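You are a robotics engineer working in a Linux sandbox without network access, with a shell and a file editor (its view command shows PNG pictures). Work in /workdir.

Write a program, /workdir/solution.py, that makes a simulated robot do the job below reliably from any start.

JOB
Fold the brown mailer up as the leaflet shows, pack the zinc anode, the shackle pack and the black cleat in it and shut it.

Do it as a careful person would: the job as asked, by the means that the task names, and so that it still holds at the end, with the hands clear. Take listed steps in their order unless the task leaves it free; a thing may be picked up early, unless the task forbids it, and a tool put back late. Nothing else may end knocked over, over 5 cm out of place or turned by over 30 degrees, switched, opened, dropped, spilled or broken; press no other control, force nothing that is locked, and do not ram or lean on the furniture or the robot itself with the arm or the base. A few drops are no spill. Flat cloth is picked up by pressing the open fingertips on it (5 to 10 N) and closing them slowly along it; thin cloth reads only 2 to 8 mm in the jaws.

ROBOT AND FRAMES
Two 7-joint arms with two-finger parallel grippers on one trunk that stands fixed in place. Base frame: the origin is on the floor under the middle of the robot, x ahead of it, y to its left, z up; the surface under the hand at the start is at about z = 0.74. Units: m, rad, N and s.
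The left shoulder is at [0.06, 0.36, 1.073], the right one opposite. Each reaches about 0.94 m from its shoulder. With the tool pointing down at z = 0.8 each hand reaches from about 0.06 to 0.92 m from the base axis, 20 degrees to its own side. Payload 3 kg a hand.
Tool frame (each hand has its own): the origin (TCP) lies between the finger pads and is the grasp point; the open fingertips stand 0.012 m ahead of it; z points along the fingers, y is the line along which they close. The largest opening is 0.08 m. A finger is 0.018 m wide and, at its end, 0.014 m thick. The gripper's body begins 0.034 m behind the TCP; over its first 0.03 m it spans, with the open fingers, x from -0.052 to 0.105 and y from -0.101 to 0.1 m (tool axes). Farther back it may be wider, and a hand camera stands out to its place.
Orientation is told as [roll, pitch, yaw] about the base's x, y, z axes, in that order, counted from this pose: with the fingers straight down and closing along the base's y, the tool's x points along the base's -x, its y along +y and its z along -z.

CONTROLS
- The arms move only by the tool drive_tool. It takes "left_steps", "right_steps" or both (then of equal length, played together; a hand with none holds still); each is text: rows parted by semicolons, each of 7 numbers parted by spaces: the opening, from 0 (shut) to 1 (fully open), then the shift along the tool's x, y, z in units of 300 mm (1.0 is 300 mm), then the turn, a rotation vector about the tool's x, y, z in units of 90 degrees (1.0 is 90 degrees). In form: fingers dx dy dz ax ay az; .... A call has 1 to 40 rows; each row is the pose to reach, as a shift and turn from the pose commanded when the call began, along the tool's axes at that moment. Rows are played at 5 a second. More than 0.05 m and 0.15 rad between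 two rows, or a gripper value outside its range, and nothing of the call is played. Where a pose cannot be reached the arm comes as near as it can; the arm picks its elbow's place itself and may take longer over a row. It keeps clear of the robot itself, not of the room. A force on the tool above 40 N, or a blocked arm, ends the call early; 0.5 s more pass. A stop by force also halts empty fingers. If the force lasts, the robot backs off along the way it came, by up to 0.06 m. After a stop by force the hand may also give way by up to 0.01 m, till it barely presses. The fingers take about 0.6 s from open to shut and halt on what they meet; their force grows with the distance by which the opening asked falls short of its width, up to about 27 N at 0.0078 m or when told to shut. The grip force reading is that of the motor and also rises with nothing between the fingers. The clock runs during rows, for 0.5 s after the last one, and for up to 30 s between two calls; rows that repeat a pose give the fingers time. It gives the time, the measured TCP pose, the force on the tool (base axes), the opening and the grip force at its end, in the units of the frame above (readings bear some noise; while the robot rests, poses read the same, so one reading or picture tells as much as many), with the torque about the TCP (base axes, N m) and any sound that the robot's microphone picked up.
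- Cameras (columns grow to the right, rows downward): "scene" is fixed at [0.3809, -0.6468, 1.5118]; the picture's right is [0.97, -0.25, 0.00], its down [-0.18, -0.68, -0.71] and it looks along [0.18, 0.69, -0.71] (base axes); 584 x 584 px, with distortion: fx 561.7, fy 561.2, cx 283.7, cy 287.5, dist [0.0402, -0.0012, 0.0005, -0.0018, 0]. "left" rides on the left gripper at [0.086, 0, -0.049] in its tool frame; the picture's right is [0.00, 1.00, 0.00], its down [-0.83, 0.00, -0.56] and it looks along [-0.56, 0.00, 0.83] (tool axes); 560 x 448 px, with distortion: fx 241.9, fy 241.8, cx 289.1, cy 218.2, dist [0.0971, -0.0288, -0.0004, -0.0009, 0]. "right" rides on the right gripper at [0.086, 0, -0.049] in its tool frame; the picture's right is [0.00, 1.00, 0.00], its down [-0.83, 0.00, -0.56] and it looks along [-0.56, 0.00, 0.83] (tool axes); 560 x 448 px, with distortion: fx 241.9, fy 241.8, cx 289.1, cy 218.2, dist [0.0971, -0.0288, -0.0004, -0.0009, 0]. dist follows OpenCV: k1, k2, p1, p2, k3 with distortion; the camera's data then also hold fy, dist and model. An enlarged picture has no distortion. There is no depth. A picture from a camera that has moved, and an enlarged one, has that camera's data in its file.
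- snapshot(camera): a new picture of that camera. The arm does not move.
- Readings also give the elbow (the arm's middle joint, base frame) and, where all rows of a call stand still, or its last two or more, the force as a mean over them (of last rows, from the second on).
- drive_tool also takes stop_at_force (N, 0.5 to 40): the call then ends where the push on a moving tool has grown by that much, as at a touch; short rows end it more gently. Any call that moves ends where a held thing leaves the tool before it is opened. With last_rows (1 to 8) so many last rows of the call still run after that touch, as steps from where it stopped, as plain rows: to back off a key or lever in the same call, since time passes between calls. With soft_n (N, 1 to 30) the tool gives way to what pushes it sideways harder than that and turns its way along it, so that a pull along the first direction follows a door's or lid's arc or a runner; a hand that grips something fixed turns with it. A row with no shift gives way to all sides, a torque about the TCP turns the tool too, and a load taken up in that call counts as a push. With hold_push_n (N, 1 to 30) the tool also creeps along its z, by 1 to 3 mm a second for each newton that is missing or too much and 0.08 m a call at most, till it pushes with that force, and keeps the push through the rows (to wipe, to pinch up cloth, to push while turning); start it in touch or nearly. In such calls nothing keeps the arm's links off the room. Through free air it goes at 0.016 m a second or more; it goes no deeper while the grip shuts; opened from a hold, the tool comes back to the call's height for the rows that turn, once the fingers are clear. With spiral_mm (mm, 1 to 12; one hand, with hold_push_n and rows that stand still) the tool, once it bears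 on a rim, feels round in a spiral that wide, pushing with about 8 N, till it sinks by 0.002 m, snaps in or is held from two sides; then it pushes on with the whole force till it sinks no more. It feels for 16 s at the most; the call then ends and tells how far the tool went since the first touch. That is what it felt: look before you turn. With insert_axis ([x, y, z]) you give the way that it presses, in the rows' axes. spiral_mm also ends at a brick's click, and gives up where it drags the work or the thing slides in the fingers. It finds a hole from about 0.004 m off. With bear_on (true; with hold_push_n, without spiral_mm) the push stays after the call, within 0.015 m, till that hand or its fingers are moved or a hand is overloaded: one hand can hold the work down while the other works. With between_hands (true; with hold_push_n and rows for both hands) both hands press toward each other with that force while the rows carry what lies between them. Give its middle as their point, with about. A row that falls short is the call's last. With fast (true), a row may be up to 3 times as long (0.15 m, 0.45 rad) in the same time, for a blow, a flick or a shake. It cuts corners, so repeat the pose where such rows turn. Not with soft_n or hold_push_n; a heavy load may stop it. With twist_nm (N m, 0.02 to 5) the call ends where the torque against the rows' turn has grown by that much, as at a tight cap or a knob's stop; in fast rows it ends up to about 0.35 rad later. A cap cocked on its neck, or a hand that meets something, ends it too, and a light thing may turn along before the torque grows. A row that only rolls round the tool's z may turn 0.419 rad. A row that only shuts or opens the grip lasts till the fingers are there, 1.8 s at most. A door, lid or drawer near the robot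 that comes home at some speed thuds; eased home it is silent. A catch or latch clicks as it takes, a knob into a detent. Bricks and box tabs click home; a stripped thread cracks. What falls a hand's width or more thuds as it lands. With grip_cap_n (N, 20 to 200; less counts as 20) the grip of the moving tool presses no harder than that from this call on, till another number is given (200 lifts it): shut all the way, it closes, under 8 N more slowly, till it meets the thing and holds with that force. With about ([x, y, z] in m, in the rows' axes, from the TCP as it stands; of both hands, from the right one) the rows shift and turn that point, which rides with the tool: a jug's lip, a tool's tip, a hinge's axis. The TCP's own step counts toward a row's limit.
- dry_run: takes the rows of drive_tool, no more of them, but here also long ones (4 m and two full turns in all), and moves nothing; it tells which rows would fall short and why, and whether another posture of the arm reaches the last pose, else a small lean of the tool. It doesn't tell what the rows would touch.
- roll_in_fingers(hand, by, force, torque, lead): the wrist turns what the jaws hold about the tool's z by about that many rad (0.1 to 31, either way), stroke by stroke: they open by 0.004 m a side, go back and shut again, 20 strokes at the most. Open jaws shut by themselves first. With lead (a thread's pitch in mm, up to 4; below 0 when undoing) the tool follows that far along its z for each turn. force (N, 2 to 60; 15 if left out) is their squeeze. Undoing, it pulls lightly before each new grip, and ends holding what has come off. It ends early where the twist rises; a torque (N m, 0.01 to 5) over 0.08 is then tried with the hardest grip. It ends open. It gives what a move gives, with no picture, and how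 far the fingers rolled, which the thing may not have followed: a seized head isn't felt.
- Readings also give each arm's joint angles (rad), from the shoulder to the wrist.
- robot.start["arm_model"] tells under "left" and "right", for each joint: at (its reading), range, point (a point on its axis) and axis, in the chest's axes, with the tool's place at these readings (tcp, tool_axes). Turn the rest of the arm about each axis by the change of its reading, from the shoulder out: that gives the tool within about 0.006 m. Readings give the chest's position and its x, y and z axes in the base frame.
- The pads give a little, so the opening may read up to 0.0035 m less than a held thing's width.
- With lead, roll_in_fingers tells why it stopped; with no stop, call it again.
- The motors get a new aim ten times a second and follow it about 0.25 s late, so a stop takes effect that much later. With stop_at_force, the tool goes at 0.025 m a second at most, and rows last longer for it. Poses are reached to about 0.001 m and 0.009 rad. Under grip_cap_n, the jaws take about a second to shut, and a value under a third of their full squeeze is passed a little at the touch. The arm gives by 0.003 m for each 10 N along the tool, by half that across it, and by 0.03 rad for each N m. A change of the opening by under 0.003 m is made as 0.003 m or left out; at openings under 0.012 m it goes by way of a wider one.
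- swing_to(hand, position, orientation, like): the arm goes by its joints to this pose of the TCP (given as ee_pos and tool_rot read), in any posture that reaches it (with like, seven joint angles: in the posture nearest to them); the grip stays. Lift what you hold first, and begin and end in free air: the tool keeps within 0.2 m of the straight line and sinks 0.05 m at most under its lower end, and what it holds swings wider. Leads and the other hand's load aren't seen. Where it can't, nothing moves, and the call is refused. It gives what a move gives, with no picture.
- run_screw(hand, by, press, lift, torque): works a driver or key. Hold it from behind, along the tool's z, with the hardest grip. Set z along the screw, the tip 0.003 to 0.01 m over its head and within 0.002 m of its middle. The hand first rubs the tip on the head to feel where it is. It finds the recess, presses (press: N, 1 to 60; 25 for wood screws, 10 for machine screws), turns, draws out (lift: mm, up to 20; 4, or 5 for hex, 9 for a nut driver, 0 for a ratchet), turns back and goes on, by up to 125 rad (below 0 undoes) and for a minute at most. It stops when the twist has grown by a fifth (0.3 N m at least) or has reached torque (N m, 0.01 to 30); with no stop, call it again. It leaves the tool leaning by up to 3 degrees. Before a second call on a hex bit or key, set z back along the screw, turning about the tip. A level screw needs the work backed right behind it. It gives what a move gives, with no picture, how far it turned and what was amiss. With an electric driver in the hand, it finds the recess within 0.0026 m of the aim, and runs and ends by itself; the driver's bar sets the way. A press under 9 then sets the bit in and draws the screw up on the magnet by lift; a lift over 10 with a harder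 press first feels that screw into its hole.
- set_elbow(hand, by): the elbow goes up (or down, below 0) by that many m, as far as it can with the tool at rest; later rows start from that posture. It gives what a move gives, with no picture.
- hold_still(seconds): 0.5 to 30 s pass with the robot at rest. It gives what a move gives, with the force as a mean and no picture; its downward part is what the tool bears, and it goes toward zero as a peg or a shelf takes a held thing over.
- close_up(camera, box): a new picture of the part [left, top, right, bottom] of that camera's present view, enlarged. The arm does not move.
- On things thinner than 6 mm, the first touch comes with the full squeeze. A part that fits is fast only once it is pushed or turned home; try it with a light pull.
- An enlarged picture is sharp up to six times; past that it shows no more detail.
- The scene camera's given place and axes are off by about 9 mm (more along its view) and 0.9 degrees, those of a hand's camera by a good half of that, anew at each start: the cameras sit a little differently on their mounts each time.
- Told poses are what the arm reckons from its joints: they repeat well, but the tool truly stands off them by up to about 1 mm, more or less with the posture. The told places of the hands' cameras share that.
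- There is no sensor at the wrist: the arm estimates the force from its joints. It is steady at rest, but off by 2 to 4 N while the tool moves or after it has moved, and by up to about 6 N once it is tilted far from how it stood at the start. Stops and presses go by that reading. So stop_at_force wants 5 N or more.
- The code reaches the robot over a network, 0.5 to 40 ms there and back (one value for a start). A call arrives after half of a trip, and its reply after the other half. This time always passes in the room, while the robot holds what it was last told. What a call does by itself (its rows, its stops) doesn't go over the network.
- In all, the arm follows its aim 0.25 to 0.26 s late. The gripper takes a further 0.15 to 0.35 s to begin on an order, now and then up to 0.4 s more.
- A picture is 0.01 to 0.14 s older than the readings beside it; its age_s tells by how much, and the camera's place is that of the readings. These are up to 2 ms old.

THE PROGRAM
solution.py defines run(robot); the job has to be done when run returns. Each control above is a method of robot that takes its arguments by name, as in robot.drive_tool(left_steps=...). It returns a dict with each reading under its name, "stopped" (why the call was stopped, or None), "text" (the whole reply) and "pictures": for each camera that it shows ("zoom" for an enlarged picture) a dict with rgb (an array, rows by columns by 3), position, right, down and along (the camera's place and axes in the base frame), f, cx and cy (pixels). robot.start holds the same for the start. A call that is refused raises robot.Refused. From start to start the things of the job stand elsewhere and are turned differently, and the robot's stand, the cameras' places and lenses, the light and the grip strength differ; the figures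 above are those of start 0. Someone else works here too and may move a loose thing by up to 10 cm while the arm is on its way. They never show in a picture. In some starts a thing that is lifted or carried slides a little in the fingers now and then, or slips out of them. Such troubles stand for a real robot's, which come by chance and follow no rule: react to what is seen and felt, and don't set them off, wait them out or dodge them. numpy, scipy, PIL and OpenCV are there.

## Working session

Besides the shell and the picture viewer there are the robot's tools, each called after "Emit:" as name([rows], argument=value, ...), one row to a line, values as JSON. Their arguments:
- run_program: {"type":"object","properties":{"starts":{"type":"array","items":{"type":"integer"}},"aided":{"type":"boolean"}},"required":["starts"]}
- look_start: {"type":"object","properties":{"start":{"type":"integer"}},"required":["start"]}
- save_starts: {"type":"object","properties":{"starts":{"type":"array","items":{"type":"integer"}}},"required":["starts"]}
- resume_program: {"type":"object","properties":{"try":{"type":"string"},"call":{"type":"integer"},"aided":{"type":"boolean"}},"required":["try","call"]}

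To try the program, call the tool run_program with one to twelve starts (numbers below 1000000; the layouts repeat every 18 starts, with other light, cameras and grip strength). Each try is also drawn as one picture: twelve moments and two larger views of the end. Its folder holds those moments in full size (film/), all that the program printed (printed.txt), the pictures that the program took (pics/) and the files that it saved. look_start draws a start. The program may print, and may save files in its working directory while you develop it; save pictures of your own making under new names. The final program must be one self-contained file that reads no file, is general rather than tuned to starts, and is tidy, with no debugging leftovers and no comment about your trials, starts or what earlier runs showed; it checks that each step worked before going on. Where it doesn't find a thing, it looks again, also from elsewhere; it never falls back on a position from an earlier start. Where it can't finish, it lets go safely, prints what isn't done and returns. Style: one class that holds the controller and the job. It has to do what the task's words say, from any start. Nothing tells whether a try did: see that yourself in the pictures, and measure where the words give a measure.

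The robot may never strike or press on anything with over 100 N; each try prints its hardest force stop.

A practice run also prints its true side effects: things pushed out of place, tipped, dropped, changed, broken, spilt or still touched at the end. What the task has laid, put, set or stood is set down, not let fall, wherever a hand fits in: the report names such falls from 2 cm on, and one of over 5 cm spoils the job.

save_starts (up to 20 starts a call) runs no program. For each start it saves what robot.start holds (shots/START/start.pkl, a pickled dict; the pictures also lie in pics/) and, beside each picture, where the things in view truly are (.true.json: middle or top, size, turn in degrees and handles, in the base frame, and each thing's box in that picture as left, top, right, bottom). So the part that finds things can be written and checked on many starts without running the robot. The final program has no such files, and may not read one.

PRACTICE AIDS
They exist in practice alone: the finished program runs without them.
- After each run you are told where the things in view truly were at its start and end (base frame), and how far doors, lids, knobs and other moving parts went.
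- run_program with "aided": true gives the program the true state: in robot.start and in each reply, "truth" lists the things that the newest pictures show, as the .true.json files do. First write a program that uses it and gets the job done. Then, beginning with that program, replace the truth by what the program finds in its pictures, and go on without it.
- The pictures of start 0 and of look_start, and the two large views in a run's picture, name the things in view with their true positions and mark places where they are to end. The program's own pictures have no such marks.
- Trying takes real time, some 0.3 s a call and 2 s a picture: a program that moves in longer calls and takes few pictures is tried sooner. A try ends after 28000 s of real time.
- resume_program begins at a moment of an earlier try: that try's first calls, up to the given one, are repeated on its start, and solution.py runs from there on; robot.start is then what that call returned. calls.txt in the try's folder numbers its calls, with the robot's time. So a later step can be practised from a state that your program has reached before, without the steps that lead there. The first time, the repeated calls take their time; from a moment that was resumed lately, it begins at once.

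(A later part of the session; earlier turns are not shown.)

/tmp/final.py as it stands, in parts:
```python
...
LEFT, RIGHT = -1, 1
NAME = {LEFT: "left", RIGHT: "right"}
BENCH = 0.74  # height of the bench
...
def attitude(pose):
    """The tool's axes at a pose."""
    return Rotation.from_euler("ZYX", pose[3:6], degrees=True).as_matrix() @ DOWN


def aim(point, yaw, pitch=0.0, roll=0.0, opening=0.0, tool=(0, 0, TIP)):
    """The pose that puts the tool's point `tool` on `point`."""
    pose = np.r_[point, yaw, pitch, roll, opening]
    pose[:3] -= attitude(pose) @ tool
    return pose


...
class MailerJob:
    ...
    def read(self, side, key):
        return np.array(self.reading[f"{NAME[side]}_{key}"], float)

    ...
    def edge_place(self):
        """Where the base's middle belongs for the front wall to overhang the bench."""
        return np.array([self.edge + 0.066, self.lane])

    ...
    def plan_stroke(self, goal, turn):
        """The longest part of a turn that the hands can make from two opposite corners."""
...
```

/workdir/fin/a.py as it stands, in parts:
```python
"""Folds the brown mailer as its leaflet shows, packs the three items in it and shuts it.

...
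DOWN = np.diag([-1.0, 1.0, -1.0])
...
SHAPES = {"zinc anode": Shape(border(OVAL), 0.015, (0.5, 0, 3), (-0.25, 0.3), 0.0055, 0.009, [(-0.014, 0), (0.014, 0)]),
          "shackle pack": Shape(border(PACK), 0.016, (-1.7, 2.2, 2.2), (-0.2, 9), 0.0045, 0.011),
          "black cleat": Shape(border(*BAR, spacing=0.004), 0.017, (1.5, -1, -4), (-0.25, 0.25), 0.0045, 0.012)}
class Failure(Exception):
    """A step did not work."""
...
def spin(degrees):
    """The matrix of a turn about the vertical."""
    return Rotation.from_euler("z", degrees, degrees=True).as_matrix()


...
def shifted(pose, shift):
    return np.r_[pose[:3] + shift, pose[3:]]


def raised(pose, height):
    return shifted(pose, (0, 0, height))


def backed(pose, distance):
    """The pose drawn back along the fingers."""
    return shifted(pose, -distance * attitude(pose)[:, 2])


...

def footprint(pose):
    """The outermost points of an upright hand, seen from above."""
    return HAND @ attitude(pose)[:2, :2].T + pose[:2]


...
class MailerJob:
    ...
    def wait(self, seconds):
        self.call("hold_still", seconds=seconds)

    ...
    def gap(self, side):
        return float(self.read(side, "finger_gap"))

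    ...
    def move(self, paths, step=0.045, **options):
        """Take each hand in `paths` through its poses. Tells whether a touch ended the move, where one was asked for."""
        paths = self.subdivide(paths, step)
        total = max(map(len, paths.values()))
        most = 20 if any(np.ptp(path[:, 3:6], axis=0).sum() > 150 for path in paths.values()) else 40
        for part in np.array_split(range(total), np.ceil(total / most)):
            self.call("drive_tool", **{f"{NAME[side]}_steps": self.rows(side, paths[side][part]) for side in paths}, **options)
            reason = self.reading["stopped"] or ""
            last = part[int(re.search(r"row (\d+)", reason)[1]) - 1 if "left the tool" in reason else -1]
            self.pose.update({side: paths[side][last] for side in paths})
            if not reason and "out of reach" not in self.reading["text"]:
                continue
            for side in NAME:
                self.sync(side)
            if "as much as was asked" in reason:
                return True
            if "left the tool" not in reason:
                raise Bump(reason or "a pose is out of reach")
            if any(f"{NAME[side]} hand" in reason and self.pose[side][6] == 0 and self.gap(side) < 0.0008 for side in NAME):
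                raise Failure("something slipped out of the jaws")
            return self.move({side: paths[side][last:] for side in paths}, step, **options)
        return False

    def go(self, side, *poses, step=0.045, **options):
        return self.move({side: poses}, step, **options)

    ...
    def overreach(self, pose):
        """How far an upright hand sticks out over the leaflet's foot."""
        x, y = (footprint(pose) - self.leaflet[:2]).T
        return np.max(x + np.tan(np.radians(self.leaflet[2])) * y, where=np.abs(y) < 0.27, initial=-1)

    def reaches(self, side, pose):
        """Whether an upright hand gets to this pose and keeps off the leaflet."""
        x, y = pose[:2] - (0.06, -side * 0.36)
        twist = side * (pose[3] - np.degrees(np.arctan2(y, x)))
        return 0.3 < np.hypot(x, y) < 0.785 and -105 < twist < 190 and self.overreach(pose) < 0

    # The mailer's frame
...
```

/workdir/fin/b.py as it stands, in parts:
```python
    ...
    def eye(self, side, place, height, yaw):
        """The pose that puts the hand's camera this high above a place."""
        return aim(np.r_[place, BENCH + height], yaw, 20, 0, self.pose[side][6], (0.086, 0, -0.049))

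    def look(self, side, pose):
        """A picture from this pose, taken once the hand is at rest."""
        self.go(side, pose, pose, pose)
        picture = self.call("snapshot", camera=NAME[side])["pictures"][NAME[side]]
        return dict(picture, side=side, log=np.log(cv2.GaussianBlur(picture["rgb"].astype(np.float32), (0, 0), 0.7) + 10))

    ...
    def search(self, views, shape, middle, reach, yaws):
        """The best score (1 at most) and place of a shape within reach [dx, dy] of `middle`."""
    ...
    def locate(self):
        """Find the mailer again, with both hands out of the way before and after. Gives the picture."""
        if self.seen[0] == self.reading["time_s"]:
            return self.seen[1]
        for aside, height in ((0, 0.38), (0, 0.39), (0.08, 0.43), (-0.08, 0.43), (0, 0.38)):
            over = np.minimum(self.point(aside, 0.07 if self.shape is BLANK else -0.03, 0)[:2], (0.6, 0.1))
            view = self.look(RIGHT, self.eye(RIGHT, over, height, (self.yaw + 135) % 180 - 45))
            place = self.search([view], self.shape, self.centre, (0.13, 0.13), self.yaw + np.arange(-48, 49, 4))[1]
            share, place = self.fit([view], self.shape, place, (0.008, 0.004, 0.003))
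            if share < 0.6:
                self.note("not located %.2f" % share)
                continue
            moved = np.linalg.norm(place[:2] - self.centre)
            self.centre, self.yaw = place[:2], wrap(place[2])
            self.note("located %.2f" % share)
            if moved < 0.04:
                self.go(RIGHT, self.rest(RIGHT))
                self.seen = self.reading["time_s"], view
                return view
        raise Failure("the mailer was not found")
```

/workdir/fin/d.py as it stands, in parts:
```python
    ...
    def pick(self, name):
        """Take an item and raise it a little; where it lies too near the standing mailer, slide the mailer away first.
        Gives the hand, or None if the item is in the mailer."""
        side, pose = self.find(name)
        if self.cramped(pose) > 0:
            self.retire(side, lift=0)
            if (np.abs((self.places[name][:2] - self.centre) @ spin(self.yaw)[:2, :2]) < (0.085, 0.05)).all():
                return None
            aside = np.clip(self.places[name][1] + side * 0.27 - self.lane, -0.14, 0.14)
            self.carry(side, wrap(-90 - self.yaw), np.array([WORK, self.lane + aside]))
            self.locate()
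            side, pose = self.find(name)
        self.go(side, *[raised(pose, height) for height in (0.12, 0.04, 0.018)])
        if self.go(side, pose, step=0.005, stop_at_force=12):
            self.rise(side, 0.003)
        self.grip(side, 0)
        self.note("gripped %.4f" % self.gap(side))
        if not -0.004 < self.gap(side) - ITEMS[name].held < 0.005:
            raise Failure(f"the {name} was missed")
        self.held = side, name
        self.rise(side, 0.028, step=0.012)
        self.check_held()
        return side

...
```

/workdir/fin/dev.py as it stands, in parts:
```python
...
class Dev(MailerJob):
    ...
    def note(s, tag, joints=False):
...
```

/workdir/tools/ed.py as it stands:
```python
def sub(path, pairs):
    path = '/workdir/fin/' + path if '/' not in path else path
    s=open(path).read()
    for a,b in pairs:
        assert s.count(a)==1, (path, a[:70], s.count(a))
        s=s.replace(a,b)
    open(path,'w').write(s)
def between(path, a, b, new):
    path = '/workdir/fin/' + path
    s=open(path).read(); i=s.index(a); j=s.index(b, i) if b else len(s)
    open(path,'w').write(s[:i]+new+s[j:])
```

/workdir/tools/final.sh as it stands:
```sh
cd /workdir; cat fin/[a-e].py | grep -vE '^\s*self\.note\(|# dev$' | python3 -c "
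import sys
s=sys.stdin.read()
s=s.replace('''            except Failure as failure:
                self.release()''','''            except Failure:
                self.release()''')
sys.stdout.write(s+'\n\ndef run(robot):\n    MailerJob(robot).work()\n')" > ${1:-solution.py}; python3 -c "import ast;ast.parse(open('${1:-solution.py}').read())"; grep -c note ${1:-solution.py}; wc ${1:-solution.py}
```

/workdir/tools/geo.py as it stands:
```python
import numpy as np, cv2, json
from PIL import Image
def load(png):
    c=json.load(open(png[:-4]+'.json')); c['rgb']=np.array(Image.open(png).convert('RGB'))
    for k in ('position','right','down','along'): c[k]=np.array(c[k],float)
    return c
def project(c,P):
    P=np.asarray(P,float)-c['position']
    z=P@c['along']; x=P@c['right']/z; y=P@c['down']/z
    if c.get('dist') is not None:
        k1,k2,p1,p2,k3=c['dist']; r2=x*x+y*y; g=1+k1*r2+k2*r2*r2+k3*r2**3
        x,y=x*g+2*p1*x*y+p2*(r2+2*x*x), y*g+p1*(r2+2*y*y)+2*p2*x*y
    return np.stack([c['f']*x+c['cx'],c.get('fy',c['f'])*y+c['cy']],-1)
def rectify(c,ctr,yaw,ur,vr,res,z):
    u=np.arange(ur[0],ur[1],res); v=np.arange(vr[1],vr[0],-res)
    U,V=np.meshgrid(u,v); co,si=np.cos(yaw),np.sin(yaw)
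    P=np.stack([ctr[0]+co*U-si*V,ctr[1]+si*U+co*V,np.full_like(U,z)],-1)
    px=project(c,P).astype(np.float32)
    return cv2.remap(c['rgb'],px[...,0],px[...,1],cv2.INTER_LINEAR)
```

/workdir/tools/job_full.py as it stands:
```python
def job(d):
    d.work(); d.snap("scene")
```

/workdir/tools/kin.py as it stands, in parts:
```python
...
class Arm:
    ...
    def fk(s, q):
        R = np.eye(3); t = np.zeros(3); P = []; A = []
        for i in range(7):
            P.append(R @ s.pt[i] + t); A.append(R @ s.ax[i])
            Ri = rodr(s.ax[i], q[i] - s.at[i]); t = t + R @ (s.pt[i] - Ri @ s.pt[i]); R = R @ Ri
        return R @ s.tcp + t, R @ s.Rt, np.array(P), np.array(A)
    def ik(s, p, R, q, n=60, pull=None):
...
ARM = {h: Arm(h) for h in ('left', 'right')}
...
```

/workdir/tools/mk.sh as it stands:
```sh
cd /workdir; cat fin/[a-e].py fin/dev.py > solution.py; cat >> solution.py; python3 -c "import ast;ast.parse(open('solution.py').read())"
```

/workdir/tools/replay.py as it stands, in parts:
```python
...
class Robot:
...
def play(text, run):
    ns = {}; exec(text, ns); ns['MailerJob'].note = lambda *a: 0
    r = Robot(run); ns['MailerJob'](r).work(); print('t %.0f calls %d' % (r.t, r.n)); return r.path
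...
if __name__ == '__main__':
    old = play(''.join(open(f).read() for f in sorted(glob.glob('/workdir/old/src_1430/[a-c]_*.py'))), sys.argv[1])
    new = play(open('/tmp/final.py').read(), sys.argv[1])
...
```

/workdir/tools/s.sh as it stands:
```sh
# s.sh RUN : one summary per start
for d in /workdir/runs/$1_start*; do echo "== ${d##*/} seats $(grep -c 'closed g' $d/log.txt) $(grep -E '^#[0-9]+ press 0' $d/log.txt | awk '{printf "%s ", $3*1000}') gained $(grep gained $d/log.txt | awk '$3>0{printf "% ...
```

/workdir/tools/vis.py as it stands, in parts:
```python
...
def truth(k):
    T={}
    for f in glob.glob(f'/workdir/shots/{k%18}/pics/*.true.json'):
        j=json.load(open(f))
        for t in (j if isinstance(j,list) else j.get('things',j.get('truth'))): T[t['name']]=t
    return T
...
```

```bash
cd /workdir && cat runs/05[345]_*/log.txt | awk '/STEP/{s=$3} / located/{print s, $3}' | sort -k1,1n -k2,2n | awk '{a[$1]=a[$1]" "$2} END{for(k in a) print k":"substr(a[k],1,60)}' | sort -n; grep -h "survey" runs/055*/log.txt | cut -c1-60; python3 - <<'EOF'
import sys; sys.path.insert(0,'/workdir/tools')
import numpy as np
from kin import ARM
exec(open('/tmp/final.py').read())
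def wd(side,pose):
    h=NAME[side]
    q,e=ARM[h].ik(pose[:3],attitude(pose),np.array([0.08,-0.48,0,2.0,0,0.98,0.08-np.radians(side*pose[3])]),60,pull=0)
    return np.linalg.norm(ARM[h].fk(q)[2][5]-ARM[h].pt[1]),e,q[3]
eye=lambda p,h,y: aim(np.r_[p,BENCH+h],y,20,0,0,(0.086,0,-0.049))
print('fail',wd(RIGHT,eye((0.557,0.096),0.38,127.5)), ARM['right'].rng[3])
for p,h in (((0.6,0.1),0.38),((0.6,0.1),0.43),((0.58,0.06),0.38),((0.58,0.06),0.43),((0.57,0.04),0.43)):
    print(p,h,[round(wd(RIGHT,eye(p,h,y))[0],3) for y in (-45,0,45,90,135)])
for d in (0,0.05,0.1): print('tour',[round(wd(s,eye((x,0.04-s*(y+d)),0.41,s*yaw))[0],3) for s in (RIGHT,LEFT) for x,y,yaw in ((0.47, 0.14, 0), (0.58, -0.02, 90), (0.71, 0.14, 180))])
for p in ((0.8,-0.1),(0.8,-0.25),(0.85,-0.3),(0.65,0.05),(0.7,0.05),(0.75,0.0)): print('find',p,[round(wd(RIGHT,eye(p,0.29,y))[0],3) for y in (-45,0,45,90,135,180)])
EOF
```

```text
1: 0.64 0.68 0.69 0.69 0.69 0.70 0.70 0.70 0.70 0.70 0.70 0.70
2: 1.00 1.00 1.00 1.00 1.00 1.00 1.00 1.00 1.00 1.00 1.00 1.00
3: 1.00 1.00 1.00 1.00 1.00 1.00 1.00 1.00 1.00 1.00 1.00 1.00
4: 1.00 1.00 1.00 1.00 1.00 1.00 1.00 1.00 1.00 1.00 1.00 1.00
5: 1.00 1.00 1.00 1.00 1.00 1.00 1.00 1.00 1.00 1.00 1.00 1.00
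6: 1.00 1.00 1.00 1.00 1.00 1.00 1.00 1.00 1.00 1.00 1.00 1.00
7: 0.95 0.95 0.95 0.95 0.96 0.96 0.96 0.96 0.97 0.97 0.99 0.99
8: 0.97 0.99 1.00 1.00 1.00 1.00 1.00 1.00 1.00 1.00 1.00 1.00
9: 0.92 0.93 0.95 0.95 0.97 0.97 0.99 0.99 0.99 1.00 1.00 1.00
10: 0.83 0.86 0.87 0.87 0.89 0.89 0.91 0.91 0.91 0.91 0.91 0.91
11: 0.75 0.79 0.80 0.80 0.80 0.82 0.82 0.82 0.82 0.82 0.82 0.82
12: 0.74 0.74 0.74 0.74 1.00 1.00 1.00 1.00 1.00 1.00 1.00 1.00
#17 survey 0.77 edge 0.3280 mat [-0.358  0.38 ] leaflet 0.97
#17 survey 0.72 edge 0.3280 mat [-0.308  0.428] leaflet 0.95
#17 survey 0.75 edge 0.3790 mat [-0.258  0.478] leaflet 0.96
#17 survey 0.77 edge 0.3280 mat [-0.308  0.43 ] leaflet 0.98
#17 survey 0.83 edge 0.3790 mat [-0.36   0.378] leaflet 0.97
#17 survey 0.82 edge 0.3270 mat [-0.356  0.378] leaflet 0.98
#17 survey 0.89 edge 0.4270 mat [-0.36   0.378] leaflet 0.95
#17 survey 0.88 edge 0.3780 mat [-0.308  0.43 ] leaflet 0.96
fail (np.float64(0.642971755444681), np.float64(4.328239323308044e-05), np.float64(1.4011018161663678)) [0.10472 3.03687]
(0.6, 0.1) 0.38 [np.float64(0.668), np.float64(0.718), np.float64(0.698), np.float64(0.718), np.float64(0.653)]
(0.6, 0.1) 0.43 [np.float64(0.682), np.float64(0.711), np.float64(0.706), np.float64(0.712), np.float64(0.666)]
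(0.58, 0.06) 0.38 [np.float64(0.633), np.float64(0.719), np.float64(0.715), np.float64(0.703), np.float64(0.612)]
(0.58, 0.06) 0.43 [np.float64(0.648), np.float64(0.718), np.float64(0.718), np.float64(0.717), np.float64(0.626)]
(0.57, 0.04) 0.43 [np.float64(0.632), np.float64(0.716), np.float64(0.718), np.float64(0.698), np.float64(0.606)]
tour [np.float64(0.566), np.float64(0.711), np.float64(0.523), np.float64(0.54), np.float64(0.659), np.float64(0.493)]
tour [np.float64(0.548), np.float64(0.678), np.float64(0.503), np.float64(0.528), np.float64(0.627), np.float64(0.479)]
tour [np.float64(0.534), np.float64(0.646), np.float64(0.487), np.float64(0.52), np.float64(0.598), np.float64(0.469)]
find (0.8, -0.1) [np.float64(0.717), np.float64(0.678), np.float64(0.675), np.float64(0.714), np.float64(0.657), np.float64(0.581)]
find (0.8, -0.25) [np.float64(0.717), np.float64(0.705), np.float64(0.702), np.float64(0.699), np.float64(0.598), np.float64(0.535)]
find (0.85, -0.3) [np.float64(0.703), np.float64(0.68), np.float64(0.675), np.float64(0.717), np.float64(0.631), np.float64(0.577)]
find (0.65, 0.05) [np.float64(0.672), np.float64(0.715), np.float64(0.712), np.float64(0.719), np.float64(0.632), np.float64(0.541)]
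find (0.7, 0.05) [np.float64(0.718), np.float64(0.701), np.float64(0.697), np.float64(0.719), np.float64(0.665), np.float64(0.577)]
find (0.75, 0.0) [np.float64(0.716), np.float64(0.675), np.float64(0.672), np.float64(0.71), np.float64(0.67), np.float64(0.586)]
```

```bash
cd /workdir && python3 - <<'EOF'
import sys; sys.path.insert(0,'tools')
from ed import *
sub('a.py',[('''def footprint(pose):''','''def from_shoulder(side, pose):
    """The way from the arm's shoulder to the hand's root."""
    return backed(pose, 0.21)[:3] - (0.06, -side * 0.36, 1.073)


def stretch(side, pose):
    """How far the wrist is from the shoulder; the straight arm spans 0.72 m."""
    x, y, z = from_shoulder(side, pose) @ attitude(pose)
    return np.hypot(np.hypot(x, y) - 0.088, z)


def footprint(pose):'''),
('''        x, y = pose[:2] - (0.06, -side * 0.36)
        twist = side * (pose[3] - np.degrees(np.arctan2(y, x)))
        return 0.3 < np.hypot(x, y) < 0.785 and -105 < twist < 190 and self.overreach(pose) < 0
''','''        x, y, _ = from_shoulder(side, pose)
        twist = side * (pose[3] - np.degrees(np.arctan2(y, x)))
        return 0.24 < stretch(side, pose) < 0.705 and -105 < twist < 190 and self.overreach(pose) < 0
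''')])
sub('b.py',[('''        """The pose that puts the hand's camera this high above a place."""
        return aim(np.r_[place, BENCH + height], yaw, 20, 0, self.pose[side][6], (0.086, 0, -0.049))
''','''        """The pose that puts the hand's camera this high above a place, or as near to that as the arm gets with ease."""
        pose = aim(np.r_[place, BENCH + height], yaw, 20, 0, self.pose[side][6], (0.086, 0, -0.049))
        while stretch(side, pose) > 0.695:
            pose = shifted(pose, from_shoulder(side, pose) * (-0.01, -0.01, 0))
        return pose
'''),('if share < 0.6:','if share < 0.55:')])
sub('d.py',[('''        self.go(side, *[raised(pose, height) for height in (0.12, 0.04, 0.018)])
''','''        self.go(side, raised(pose, 0.12))
        view, place = self.look(side, raised(pose, 0.06)), self.places[name]
        self.note("again %s %s" % (name, (lambda r: (round(float(r[0]), 2), (r[1] - place)[:2] @ spin(pose[3])[:2, :2]))(self.search([view], SHAPES[name], place[:2], (0.06, 0.06), place[2:]))))
        if np.linalg.norm(self.search([view], SHAPES[name], place[:2], (0.06, 0.06), place[2:])[1] - place) > 0.016:
            raise Failure(f"the {name} has been moved")
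        self.go(side, raised(pose, 0.018))
''')])
EOF
bash tools/final.sh /tmp/final.py; python3 - <<'EOF'
import sys; sys.path.insert(0,'/workdir/tools')
import numpy as np
from kin import ARM
exec(open('/tmp/final.py').read())
from scipy.spatial.transform import Rotation as Rot
for h,side in (('left',LEFT),('right',RIGHT)):
    q=np.array([0.281, -0.215, 0.119, 2.0, 0.03, 1.03, 0.38]); p,R,pts=ARM[h].fk(q)
    pose=np.r_[p,Rot.from_matrix(R@DOWN).as_euler('ZYX',degrees=True),0]
    print(stretch(side,pose), np.linalg.norm(pts[5]-ARM[h].pt[1]), ARM[h].pt[1])
print(stretch(RIGHT,aim((0.557,0.096,1.12),82.5,20,0,0,(0.086,0,-0.049))))
EOF
python3 - <<'EOF'
# the strokes planned before and after the change of the reach test
import sys,glob; sys.path.insert(0,'/workdir/tools')
import numpy as np
from vis import truth
from replay import Robot
EDGE=[.378,.428,.378,.278,.328,.328,.328,.378,.328,.328,.378,.328,.428,.378,.428,.378,.428,.328]
MID=[-.04,-.04,.06,-.04,.01,.01,.06,.11,-.04,.06,.01,.01,.01,.06,.06,.01,-.04,.01]
LEAF=[(.493,.046,-2),(.496,.042,4),(.47,.02,8),(.506,.023,-2),(.499,-.107,-4),(.448,-.104,2),(.448,-.101,10),(.474,.101,-6),(.451,-.042,12),(.483,.058,-6),(.506,.062,0),(.474,-.085,6),(.496,-.013,4),(.483,.007,0),(.49,-.068,-8),(.493,-.013,2),(.48,0,0),(.48,0,0)]
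A={};B={}
exec(''.join(open(f).read() for f in sorted(glob.glob('/workdir/old/src_1430/[a-c]_*.py'))),A); exec(open('/tmp/final.py').read(),B)
for k in range(18):
    T=truth(k)['brown mailer']; out=[]
    for ns in (A,B):
        j=ns['MailerJob'](Robot('054_start39')); j.edge=EDGE[k]; j.lane=np.clip(MID[k],-.02,.05); j.centre=np.array(T['centre'][:2]); j.yaw=T['yaw']; j.leaflet=np.array(LEAF[k])+[j.edge,MID[k],0]
        o=[]
        for i in range(5):
            turn=ns['wrap'](-90-j.yaw)
            if abs(turn)<1 and i: break
            c,f,w=j.plan_stroke(j.edge_place(),turn); o.append((tuple(c),tuple(f.values()),len(w))); j.centre,j.yaw=w[-1]
        out.append(o)
    print(k,out[1] if out[0]==out[1] else ('DIFF',out))
EOF
```

```text
0
 1170  7233 60304 /tmp/final.py
0 [((-1, -1), (0, 1), 18)]
1 [((1, -1), (-2, -1), 13), ((-1, -1), (-2, -1), 17)]
2 [((-1, -1), (0, 1), 5)]
3 [((-1, 1), (0, 1), 17)]
4 [((-1, 1), (0, 1), 11)]
5 [((-1, 1), (0, 0), 20), ((-1, 1), (0, 1), 6)]
6 [((-1, -1), (0, 1), 15)]
7 [((-1, 1), (0, 1), 3)]
8 [((1, -1), (-1, -1), 20), ((-1, -1), (-2, -1), 17)]
9 [((-1, -1), (-1, -1), 19), ((-1, -1), (-2, -1), 5)]
10 [((-1, 1), (0, 1), 3)]
11 [((-1, -1), (0, 1), 8)]
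12 [((-1, -1), (0, 1), 10)]
13 [((1, -1), (-1, -1), 17), ((-1, -1), (-2, -1), 17)]
14 [((-1, -1), (0, 1), 17)]
15 [((-1, -1), (0, 1), 3)]
16 [((1, -1), (-1, -1), 18), ((-1, -1), (-2, -1), 17)]
17 [((1, -1), (-2, -1), 11), ((-1, -1), (-2, -1), 17)]Traceback (most recent call last):
  File "<stdin>", line 7, in <module>
ValueError: too many values to unpack (expected 3)
```

```bash
cd /workdir && python3 - <<'EOF'
import sys; sys.path.insert(0,'/workdir/tools')
import numpy as np
from kin import ARM
exec(open('/tmp/final.py').read())
from scipy.spatial.transform import Rotation as Rot
for h,side in (('left',LEFT),('right',RIGHT)):
    q=np.array([0.281, -0.215, 0.119, 2.0, 0.03, 1.03, 0.38]); p,R,pts=ARM[h].fk(q)[:3]
    pose=np.r_[p,Rot.from_matrix(R@DOWN).as_euler('ZYX',degrees=True),0]
    print(stretch(side,pose), np.linalg.norm(pts[5]-ARM[h].pt[1]), ARM[h].pt[1])
print(stretch(RIGHT,aim((0.557,0.096,1.12),82.5,20,0,0,(0.086,0,-0.049))))
EOF
bash tools/mk.sh < tools/job_full.py
```

```text
0.5212540184678423 0.5202759276841392 [0.06  0.36  1.073]
0.5212477780909491 0.5201708720192921 [ 0.06  -0.36   1.073]
0.7253595122450103
```

Emit:
run_program(starts=[45,51,52,53], aided=true)

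```text
start 45: the program ran to its end; ended at 933 s after 441 calls; force stops 0; side effects: none; picture: runs/056_start45/film.png
truly, at the start (base frame, m): brown mailer middle [0.566, 0.165, 0.741], turned 172.0 degrees; zinc anode middle [0.475, 0.434, 0.748], turned 17.0 degrees; brown mailer inside top [0.565, 0.161, 0.743], turned 172.0 degrees; shackle pack middle [0.411, -0.134, 0.748], turned 6.0 degrees; black cleat middle [0.565, 0.359, 0.748], turned -46.0 degrees; brown mailer tuck flap middle [0.533, -0.083, 0.741], turned to -0.0 degrees (shut 90.0, open 0.0); brown mailer right lid wing middle [0.439, 0.011, 0.741], turned to 0.0 degrees (shut 90.0, open 0.0); brown mailer lid middle [0.544, -0.003, 0.741], turned to -0.0 degrees (shut 90.0, open 0.0); wing nut middle [0.515, 0.53, 0.751], turned -90.0 degrees; green fin core middle [0.424, 0.559, 0.749], turned -90.0 degrees; brown mailer back wall middle [0.555, 0.08, 0.741], turned to -0.0 degrees (shut 90.0, open 0.0); wing nut middle [0.575, 0.53, 0.751], turned -75.0 degrees; brown mailer right back ear middle [0.442, 0.097, 0.741], turned to 0.0 degrees (shut 90.0, open 0.0); brown mailer left lid wing middle [0.648, -0.017, 0.741], turned to 0.0 degrees (shut 90.0, open 0.0); brown mailer right front ear middle [0.464, 0.263, 0.741], turned to -0.0 degrees (shut 90.0, open 0.0); red pouring cup middle [0.655, 0.498, 0.77], turned -90.0 degrees
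truly, at the end (base frame, m): black cleat middle [0.552, 0.091, 0.751], turned -2.0 degrees; glass cloth middle [0.475, -0.486, 0.757], its own corners [[0.55, -0.436, 0.743], [0.516, -0.556, 0.741], [0.542, -0.596, 0.758], [0.341, -0.426, 0.742]], 33% lying open; brown mailer left inner wall middle [0.545, 0.133, 0.774], turned to 96.9 degrees (shut 90.0, open 0.0); wing nut middle [0.515, 0.53, 0.751], turned -90.0 degrees; green fin core middle [0.424, 0.559, 0.749], turned -90.0 degrees; wing nut middle [0.575, 0.53, 0.751], turned -75.0 degrees; brown mailer right wall top middle [0.539, -0.043, 0.805], turned to 81.4 degrees (shut 90.0, open 0.0); brown mailer lid middle [0.542, 0.047, 0.803], turned to 90.2 degrees (shut 90.0, open 0.0); red pouring cup middle [0.655, 0.498, 0.77], turned -90.0 degrees; pigment pot middle [0.675, -0.47, 0.76], turned -90.0 degrees; brown mailer front wall middle [0.487, 0.049, 0.773], turned to 89.4 degrees (shut 90.0, open 0.0); brown mailer right outer wall middle [0.538, -0.047, 0.773], turned to 89.6 degrees (shut 90.0, open 0.0); brown mailer right lid wing middle [0.54, -0.034, 0.78], turned to 92.2 degrees (shut 90.0, open 0.0); white vent tube middle [0.655, 0.552, 0.775], turned -90.0 degrees; brass bush middle [0.51, 0.625, 0.749], turned -90.0 degrees; brown mailer back wall middle [0.595, 0.045, 0.773], turned to 91.0 degrees (shut 90.0, open 0.0)
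truly, parts that move: brown mailer tuck flap turns from 90 (shut) to 0 (open) degrees: -0 at the start, -0.4 to 118.6 on the way, 89.4 at the end; brown mailer right lid wing turns from 90 (shut) to 0 (open) degrees: 0 at the start, -0.4 to 166.3 on the way, 92.2 at the end; brown mailer lid turns from 90 (shut) to 0 (open) degrees: -0 at the start, -1 to 90.3 on the way, 90.2 at the end; brown mailer back wall turns from 90 (shut) to 0 (open) degrees: -0 at the start, -0 to 138.5 on the way, 91 at the end; brown mailer right back ear turns from 90 (shut) to 0 (open) degrees: 0 at the start, -5.7 to 140 on the way, 89.5 at the end; brown mailer left lid wing turns from 90 (shut) to 0 (open) degrees: 0 at the start, 0 to 164.5 on the way, 92.4 at the end; brown mailer right front ear turns from 90 (shut) to 0 (open) degrees: -0 at the start, -12.5 to 148.7 on the way, 89.5 at the end; brown mailer right wall top turns from 90 (shut) to 0 (open) degrees: 0 at the start, -0.4 to 98.8 on the way, 81.4 at the end
The mailer is folded, packed and shut.

start 51: the program ran to its end; ended at 978 s after 480 calls; force stops 0; side effects: none; picture: runs/056_start51/film.png
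truly, at the start (base frame, m): brown mailer middle [0.52, 0.006, 0.741], turned -91.0 degrees; zinc anode middle [0.544, 0.326, 0.748], turned 111.0 degrees; brown mailer inside top [0.524, 0.006, 0.743], turned -91.0 degrees; shackle pack middle [0.606, -0.294, 0.748], turned -60.0 degrees; black cleat middle [0.814, 0.29, 0.748], turned -176.0 degrees; brown mailer right inner wall middle [0.517, -0.188, 0.741], turned to 0.0 degrees (shut 90.0, open 0.0); brown mailer right wall top middle [0.517, -0.154, 0.741], turned to 0.0 degrees (shut 90.0, open 0.0); brown mailer right back ear middle [0.602, -0.109, 0.741], turned to 0.0 degrees (shut 90.0, open 0.0); brown mailer right outer wall middle [0.518, -0.119, 0.741], turned to -0.0 degrees (shut 90.0, open 0.0); brown mailer right lid wing middle [0.688, -0.102, 0.741], turned to 0.0 degrees (shut 90.0, open 0.0); wing nut middle [0.565, 0.48, 0.751], turned -90.0 degrees; brown mailer right front ear middle [0.434, -0.107, 0.741], turned to -0.0 degrees (shut 90.0, open 0.0); wing nut middle [0.625, 0.48, 0.751], turned -75.0 degrees; red pouring cup middle [0.705, 0.448, 0.77], turned -90.0 degrees; brown mailer back wall middle [0.605, 0.004, 0.741], turned to -0.0 degrees (shut 90.0, open 0.0); brown mailer left inner wall middle [0.523, 0.2, 0.741], turned to 0.0 degrees (shut 90.0, open 0.0)
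truly, at the end (base frame, m): brown mailer middle [0.548, 0.008, 0.741], turned -91.0 degrees; black cleat middle [0.558, 0.051, 0.751], turned 178.0 degrees; brown mailer left wall top middle [0.55, 0.099, 0.805], turned to 82.7 degrees (shut 90.0, open 0.0); green fin core middle [0.474, 0.509, 0.749], turned -90.0 degrees; wing nut middle [0.565, 0.48, 0.751], turned -90.0 degrees; brown mailer right wall top middle [0.547, -0.082, 0.805], turned to 81.1 degrees (shut 90.0, open 0.0); glass cloth middle [0.525, -0.536, 0.757], its own corners [[0.6, -0.486, 0.743], [0.566, -0.606, 0.741], [0.592, -0.646, 0.758], [0.391, -0.476, 0.742]], 33% lying open; brown mailer left inner wall middle [0.55, 0.095, 0.774], turned to 96.6 degrees (shut 90.0, open 0.0); wing nut middle [0.625, 0.48, 0.751], turned -75.0 degrees; brown mailer right outer wall middle [0.547, -0.085, 0.773], turned to 89.6 degrees (shut 90.0, open 0.0); brown mailer right lid wing middle [0.548, -0.072, 0.78], turned to 93.3 degrees (shut 90.0, open 0.0); red pouring cup middle [0.705, 0.448, 0.77], turned -90.0 degrees; brass bush middle [0.56, 0.575, 0.749], turned -90.0 degrees; white vent tube middle [0.705, 0.502, 0.775], turned -90.0 degrees; brown mailer lid middle [0.549, 0.008, 0.803], turned to 90.3 degrees (shut 90.0, open 0.0); brass bush middle [0.615, 0.575, 0.749], turned -90.0 degrees
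truly, parts that move: brown mailer right inner wall turns from 90 (shut) to 0 (open) degrees: 0 at the start, 0 to 110.4 on the way, 98.1 at the end; brown mailer right wall top turns from 90 (shut) to 0 (open) degrees: 0 at the start, -0.4 to 99 on the way, 81.1 at the end; brown mailer right back ear turns from 90 (shut) to 0 (open) degrees: 0 at the start, -5.2 to 140.3 on the way, 89.5 at the end; brown mailer right outer wall turns from 90 (shut) to 0 (open) degrees: -0 at the start, -1.8 to 90.2 on the way, 89.6 at the end; brown mailer right lid wing turns from 90 (shut) to 0 (open) degrees: 0 at the start, -0.6 to 161.1 on the way, 93.3 at the end; brown mailer right front ear turns from 90 (shut) to 0 (open) degrees: -0 at the start, -12 to 149.5 on the way, 89.5 at the end; brown mailer back wall turns from 90 (shut) to 0 (open) degrees: -0 at the start, -0 to 138.2 on the way, 91 at the end; brown mailer left inner wall turns from 90 (shut) to 0 (open) degrees: 0 at the start, -0.1 to 101.7 on the way, 96.6 at the end
The mailer is folded, packed and shut.

start 52: the program ran to its end; ended at 958 s after 463 calls; force stops 0; side effects: none; picture: runs/056_start52/film.png
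truly, at the start (base frame, m): brown mailer middle [0.592, -0.08, 0.741], turned 120.0 degrees; zinc anode middle [0.696, 0.234, 0.748], turned -20.0 degrees; brown mailer inside top [0.589, -0.082, 0.743], turned 120.0 degrees; shackle pack middle [0.526, -0.354, 0.748], turned -173.0 degrees; black cleat middle [0.597, 0.279, 0.748], turned 119.0 degrees; brown mailer right inner wall middle [0.496, 0.089, 0.741], turned to 0.0 degrees (shut 90.0, open 0.0); brown mailer right wall top middle [0.513, 0.059, 0.741], turned to 0.0 degrees (shut 90.0, open 0.0); brown mailer right front ear middle [0.608, 0.061, 0.741], turned to -0.0 degrees (shut 90.0, open 0.0); brown mailer right outer wall middle [0.53, 0.029, 0.741], turned to -0.0 degrees (shut 90.0, open 0.0); brown mailer left lid wing middle [0.497, -0.255, 0.741], turned to 0.0 degrees (shut 90.0, open 0.0); brown mailer left back ear middle [0.576, -0.22, 0.741], turned to 0.0 degrees (shut 90.0, open 0.0); brown mailer lid middle [0.445, -0.164, 0.741], turned to -0.0 degrees (shut 90.0, open 0.0); brown mailer right back ear middle [0.463, -0.023, 0.741], turned to 0.0 degrees (shut 90.0, open 0.0); brown mailer back wall middle [0.518, -0.122, 0.741], turned to -0.0 degrees (shut 90.0, open 0.0); brown mailer tuck flap middle [0.375, -0.204, 0.741], turned to -0.0 degrees (shut 90.0, open 0.0); brown mailer left outer wall middle [0.654, -0.188, 0.741], turned to -0.0 degrees (shut 90.0, open 0.0)
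truly, at the end (base frame, m): black cleat middle [0.554, 0.024, 0.751], turned 178.0 degrees; green fin core middle [0.524, 0.459, 0.749], turned -90.0 degrees; brown mailer right wall top middle [0.542, -0.109, 0.805], turned to 82.6 degrees (shut 90.0, open 0.0); wing nut middle [0.615, 0.43, 0.751], turned -90.0 degrees; brown mailer right outer wall middle [0.542, -0.112, 0.773], turned to 89.6 degrees (shut 90.0, open 0.0); brown mailer right lid wing middle [0.543, -0.1, 0.78], turned to 91.5 degrees (shut 90.0, open 0.0); brown mailer left wall top middle [0.548, 0.071, 0.805], turned to 81.7 degrees (shut 90.0, open 0.0); brown mailer left outer wall middle [0.548, 0.075, 0.773], turned to 89.6 degrees (shut 90.0, open 0.0); wing nut middle [0.675, 0.43, 0.751], turned -75.0 degrees; brown mailer left inner wall middle [0.548, 0.068, 0.775], turned to 97.6 degrees (shut 90.0, open 0.0); brass bush middle [0.61, 0.525, 0.749], turned -90.0 degrees; glass cloth middle [0.575, -0.586, 0.757], its own corners [[0.65, -0.536, 0.743], [0.616, -0.656, 0.741], [0.642, -0.696, 0.758], [0.441, -0.526, 0.742]], 33% lying open; brown mailer lid middle [0.545, -0.019, 0.803], turned to 90.1 degrees (shut 90.0, open 0.0); brown mailer tuck flap middle [0.494, -0.017, 0.774], turned to 89.5 degrees (shut 90.0, open 0.0); brown mailer front wall middle [0.491, -0.017, 0.773], turned to 89.3 degrees (shut 90.0, open 0.0); red pouring cup middle [0.755, 0.398, 0.77], turned -90.0 degrees
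truly, parts that move: brown mailer right inner wall turns from 90 (shut) to 0 (open) degrees: 0 at the start, 0 to 105.4 on the way, 96.7 at the end; brown mailer right wall top turns from 90 (shut) to 0 (open) degrees: 0 at the start, -0.4 to 98.7 on the way, 82.6 at the end; brown mailer right front ear turns from 90 (shut) to 0 (open) degrees: -0 at the start, -10.6 to 147.8 on the way, 89.5 at the end; brown mailer right outer wall turns from 90 (shut) to 0 (open) degrees: -0 at the start, -1.8 to 90 on the way, 89.6 at the end; brown mailer left lid wing turns from 90 (shut) to 0 (open) degrees: 0 at the start, 0 to 167.7 on the way, 93.1 at the end; brown mailer left back ear turns from 90 (shut) to 0 (open) degrees: 0 at the start, -6.1 to 141.1 on the way, 89.5 at the end; brown mailer lid turns from 90 (shut) to 0 (open) degrees: -0 at the start, -1.2 to 90.1 on the way, 90.1 at the end; brown mailer right back ear turns from 90 (shut) to 0 (open) degrees: 0 at the start, -6.1 to 141 on the way, 89.5 at the end
The mailer is folded, packed and shut.

start 53: the program ran to its end; ended at 911 s after 425 calls; force stops 1, the hardest at 40 N; side effects: none; picture: runs/056_start53/film.png
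truly, at the start (base frame, m): brown mailer middle [0.481, -0.01, 0.741], turned 155.0 degrees; zinc anode middle [0.549, 0.231, 0.748], turned 95.0 degrees; brown mailer inside top [0.479, -0.013, 0.743], turned 155.0 degrees; shackle pack middle [0.579, -0.315, 0.748], turned -164.0 degrees; black cleat middle [0.744, 0.142, 0.748], turned 168.0 degrees; red pouring cup middle [0.655, 0.398, 0.77], turned -90.0 degrees; wing nut middle [0.575, 0.43, 0.751], turned -75.0 degrees; white vent tube middle [0.655, 0.452, 0.775], turned -90.0 degrees; wing nut middle [0.515, 0.43, 0.751], turned -90.0 degrees; brown mailer front wall middle [0.518, 0.067, 0.741], turned to 0.0 degrees (shut 90.0, open 0.0); brown mailer right front ear middle [0.415, 0.115, 0.741], turned to -0.0 degrees (shut 90.0, open 0.0); drilled block middle [0.655, 0.47, 0.749], turned -90.0 degrees; brown mailer left lid wing middle [0.503, -0.208, 0.741], turned to 0.0 degrees (shut 90.0, open 0.0); steel dowel middle [0.655, 0.5, 0.764], turned -90.0 degrees; green fin core middle [0.424, 0.459, 0.749], turned -90.0 degrees; brown mailer left front ear middle [0.62, 0.017, 0.741], turned to -0.0 degrees (shut 90.0, open 0.0)
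truly, at the end (base frame, m): black cleat middle [0.552, 0.02, 0.751], turned 178.0 degrees; wing nut middle [0.515, 0.43, 0.751], turned -90.0 degrees; green fin core middle [0.424, 0.459, 0.749], turned -90.0 degrees; brown mailer right wall top middle [0.54, -0.112, 0.805], turned to 84.3 degrees (shut 90.0, open 0.0); wing nut middle [0.575, 0.43, 0.751], turned -75.0 degrees; red pouring cup middle [0.655, 0.398, 0.77], turned -90.0 degrees; brown mailer right outer wall middle [0.54, -0.115, 0.773], turned to 89.6 degrees (shut 90.0, open 0.0); brass bush middle [0.51, 0.525, 0.749], turned -90.0 degrees; brown mailer right lid wing middle [0.541, -0.103, 0.78], turned to 92.0 degrees (shut 90.0, open 0.0); brown mailer right inner wall middle [0.54, -0.108, 0.774], turned to 95.0 degrees (shut 90.0, open 0.0); brown mailer left wall top middle [0.546, 0.068, 0.805], turned to 81.1 degrees (shut 90.0, open 0.0); brown mailer left outer wall middle [0.546, 0.072, 0.773], turned to 89.6 degrees (shut 90.0, open 0.0); drilled block middle [0.655, 0.47, 0.749], turned -90.0 degrees; brown mailer left inner wall middle [0.546, 0.064, 0.775], turned to 98.1 degrees (shut 90.0, open 0.0); brown mailer left lid wing middle [0.547, 0.058, 0.78], turned to 94.7 degrees (shut 90.0, open 0.0); brown mailer lid middle [0.544, -0.022, 0.803], turned to 90.1 degrees (shut 90.0, open 0.0)
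truly, parts that move: brown mailer front wall turns from 90 (shut) to 0 (open) degrees: 0 at the start, -0.4 to 140.7 on the way, 89.3 at the end; brown mailer right front ear turns from 90 (shut) to 0 (open) degrees: -0 at the start, -12.1 to 150.1 on the way, 89.5 at the end; brown mailer left lid wing turns from 90 (shut) to 0 (open) degrees: 0 at the start, 0 to 162.7 on the way, 94.7 at the end; brown mailer left front ear turns from 90 (shut) to 0 (open) degrees: -0 at the start, -12.1 to 147.8 on the way, 89.5 at the end; brown mailer tuck flap turns from 90 (shut) to 0 (open) degrees: -0 at the start, -1 to 116 on the way, 89.5 at the end; brown mailer lid turns from 90 (shut) to 0 (open) degrees: -0 at the start, -0.9 to 90.1 on the way, 90.1 at the end; brown mailer left back ear turns from 90 (shut) to 0 (open) degrees: 0 at the start, -4.9 to 138.9 on the way, 89.5 at the end; brown mailer left outer wall turns from 90 (shut) to 0 (open) degrees: -0 at the start, -0 to 90.4 on the way, 89.6 at the end
The mailer is folded, packed and shut.
```

```bash
cd /workdir; bash tools/s.sh 056; grep -h " again " runs/056*/log.txt | sed -E 's/ t[0-9]+ .*//; s/array//' | paste - - | cut -c1-150
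```

```text
== 056_start45 seats 2 3.5 6.5 6.5 3.5  gained 351 805 292 
#57 RETRY the black cleat was missed t89 true [0.637, 0.322, 0.748] 134.0 
== 056_start51 seats 3 5 6.5 6.5 5  gained 350 787 282 
#319 RETRY the shackle pack is not in the jaws t677 true [0.605, -0.289, 0.748] 0.0 
#339 RETRY the shackle pack is not in the jaws t708 true [0.563, -0.268, 0.748] 0.0 
#349 not found shackle pack 0.44 [ 0.574 -0.115  0.   ] t724 true [0.563, -0.268, 0.748] 0.0 
== 056_start52 seats 5 5 8 6.5 3.5  gained 370 820 308 
#41 RETRY the shackle pack has been moved t71 true [0.499, -0.418, 0.748] 4.0 
#61 RETRY the shackle pack is not in the jaws t96 true [0.561, -0.374, 0.748] 166.0 
#68 MOVED shackle pack 0.96 [  0.561  -0.368 170.   ] t106 true [0.561, -0.374, 0.748] 166.0 
== 056_start53 seats 4 3.5 6.5 5 3.5  gained 342 778 267 
#70 !! stopped in row 13 (left hand): the force on the tool passed its limit at 40 N (the readings are from after the  
#26 again zinc anode (0.81, ([0., 0.]))	#40 again shackle pack (0.73, ([-0.003,  0.003]))
#54 again black cleat (0.84, ([-0.002,  0.002]))	#71 again black cleat (0.79, ([-0.002,  0.002]))
#306 again zinc anode (0.86, ([0., 0.]))	#324 again shackle pack (0.71, ([-0.003,  0.003]))
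#342 again black cleat (0.78, ([-0.   , -0.003]))	#27 again zinc anode (0.83, ([0., 0.]))
#41 again shackle pack (0.69, ([0.004, 0.001]))	#55 again black cleat (0.79, ([-0.003,  0.003]))
#296 again zinc anode (0.82, ([0., 0.]))	#314 again shackle pack (0.77, ([-0.003, -0.003]))
#332 again shackle pack (0.78, ([-0.003, -0.003]))	#372 again shackle pack (0.77, ([-0.003, -0.003]))
#390 again black cleat (0.74, ([0.   , 0.006]))	#27 again zinc anode (0.72, ([-0.001,  0.003]))
#41 again shackle pack (0.95, ([-0.033, -0.055]))	#55 again shackle pack (0.8, ([-0.007,  0.   ]))
#74 again shackle pack (0.79, ([-0.003, -0.001]))	#88 again black cleat (0.71, ([-0.003,  0.001]))
#338 again zinc anode (0.82, ([-0.   ,  0.004]))	#356 again shackle pack (0.8, ([-0.003,  0.003]))
#374 again black cleat (0.68, ([-0.003, -0.   ]))	#26 again zinc anode (0.83, ([0., 0.]))
#40 again shackle pack (0.69, ([-0.004, -0.002]))	#54 again black cleat (0.9, ([-0.003, -0.001]))
#301 again zinc anode (0.83, ([0., 0.]))	#319 again shackle pack (0.65, ([-0.003, -0.   ]))
#337 again black cleat (0.83, ([-0.003,  0.   ]))	
```

```bash
cd /workdir && python3 - <<'EOF'
import sys; sys.path.insert(0,'tools')
from ed import *
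sub('a.py',[('''            if any(f"{NAME[side]} hand" in reason and self.pose[side][6] == 0 and self.gap(side) < 0.0008 for side in NAME):
                raise Failure("something slipped out of the jaws")
''','''            self.check_jaws(LEFT if "left hand" in reason else RIGHT)
'''),('''    def go(self, side,''','''    def check_jaws(self, side):
        """Make sure that jaws which were shut on something still have it."""
        if self.pose[side][6] == 0:
            self.wait(0.8)
            if self.gap(side) < 0.0008:
                raise Failure("something slipped out of the jaws")

    def go(self, side,''')])
from vis import truth
import numpy as np
EDGE=[.378,.428,.378,.278,.328,.328,.328,.378,.328,.328,.378,.328,.428,.378,.428,.378,.428,.328]
MID=[-.04,-.04,.06,-.04,.01,.01,.06,.11,-.04,.06,.01,.01,.01,.06,.06,.01,-.04,.01]
for k in range(18):
    T=truth(k); o=np.array([EDGE[k],MID[k]])
    print(k,EDGE[k],MID[k],(np.array(T['brown mailer']['centre'][:2])-o).round(2),T['brown mailer']['yaw'],*[(np.array(T[n]['centre'][:2])-o).round(2) for n in ('zinc anode','shackle pack','black cleat')])
EOF
grep -ho "hardest[^;]*" -r runs/*/printed.txt | sort | uniq -c | head; grep -ho "passed its limit at [0-9]* N" runs/*/log.txt | sort | uniq -c
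```

```text
0 0.378 -0.04 [0.2  0.12] -167.0 [0.41 0.26] [ 0.26 -0.26] [0.08 0.31]
1 0.428 -0.04 [0.24 0.02] 145.0 [0.15 0.32] [ 0.23 -0.25] [0.32 0.27]
2 0.378 0.06 [ 0.14 -0.03] -100.0 [0.28 0.31] [ 0.16 -0.36] [0.08 0.25]
3 0.278 -0.04 [ 0.22 -0.01] -16.0 [0.08 0.2 ] [ 0.09 -0.23] [0.17 0.33]
4 0.328 0.01 [ 0.22 -0.08] -50.0 [0.2  0.26] [ 0.19 -0.32] [0.15 0.35]
5 0.328 0.01 [ 0.19 -0.04] 15.0 [0.38 0.17] [ 0.34 -0.27] [0.24 0.26]
6 0.328 0.06 [ 0.17 -0.08] -154.0 [0.22 0.32] [ 0.22 -0.44] [0.39 0.28]
7 0.378 0.11 [ 0.1  -0.02] -88.0 [0.27 0.25] [ 0.34 -0.3 ] [0.36 0.34]
8 0.328 -0.04 [0.28 0.04] 106.0 [0.3  0.34] [ 0.09 -0.32] [0.09 0.21]
9 0.328 0.06 [0.24 0.11] 172.0 [0.15 0.37] [ 0.08 -0.19] [0.24 0.3 ]
10 0.378 0.01 [ 0.21 -0.01] -90.0 [0.07 0.29] [ 0.14 -0.33] [0.09 0.16]
11 0.328 0.01 [ 0.16 -0.01] -118.0 [0.27 0.24] [ 0.17 -0.31] [0.37 0.24]
12 0.428 0.01 [0.18 0.02] -125.0 [0.08 0.23] [ 0.17 -0.28] [0.18 0.25]
13 0.378 0.06 [ 0.17 -0.02] 125.0 [0.09 0.35] [ 0.33 -0.3 ] [0.28 0.34]
14 0.428 0.06 [0.26 0.05] -164.0 [0.34 0.22] [ 0.1 -0.3] [0.3  0.36]
15 0.378 0.01 [ 0.14 -0.  ] -91.0 [0.17 0.32] [ 0.23 -0.3 ] [0.44 0.28]
16 0.428 -0.04 [ 0.16 -0.04] 120.0 [0.27 0.27] [ 0.1  -0.31] [0.17 0.32]
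17 0.328 0.01 [ 0.15 -0.02] 155.0 [0.22 0.22] [ 0.25 -0.32] [0.42 0.13]
     27 hardest at 40 N']
      1 hardest at 42 N']
      2 hardest at 47 N']
     14 hardest at 51 N']
      2 hardest at 52 N']
     24 hardest at 55 N']
     21 hardest at 56 N']
     13 hardest at 59 N']
     23 passed its limit at 40 N
      1 passed its limit at 49 N
```

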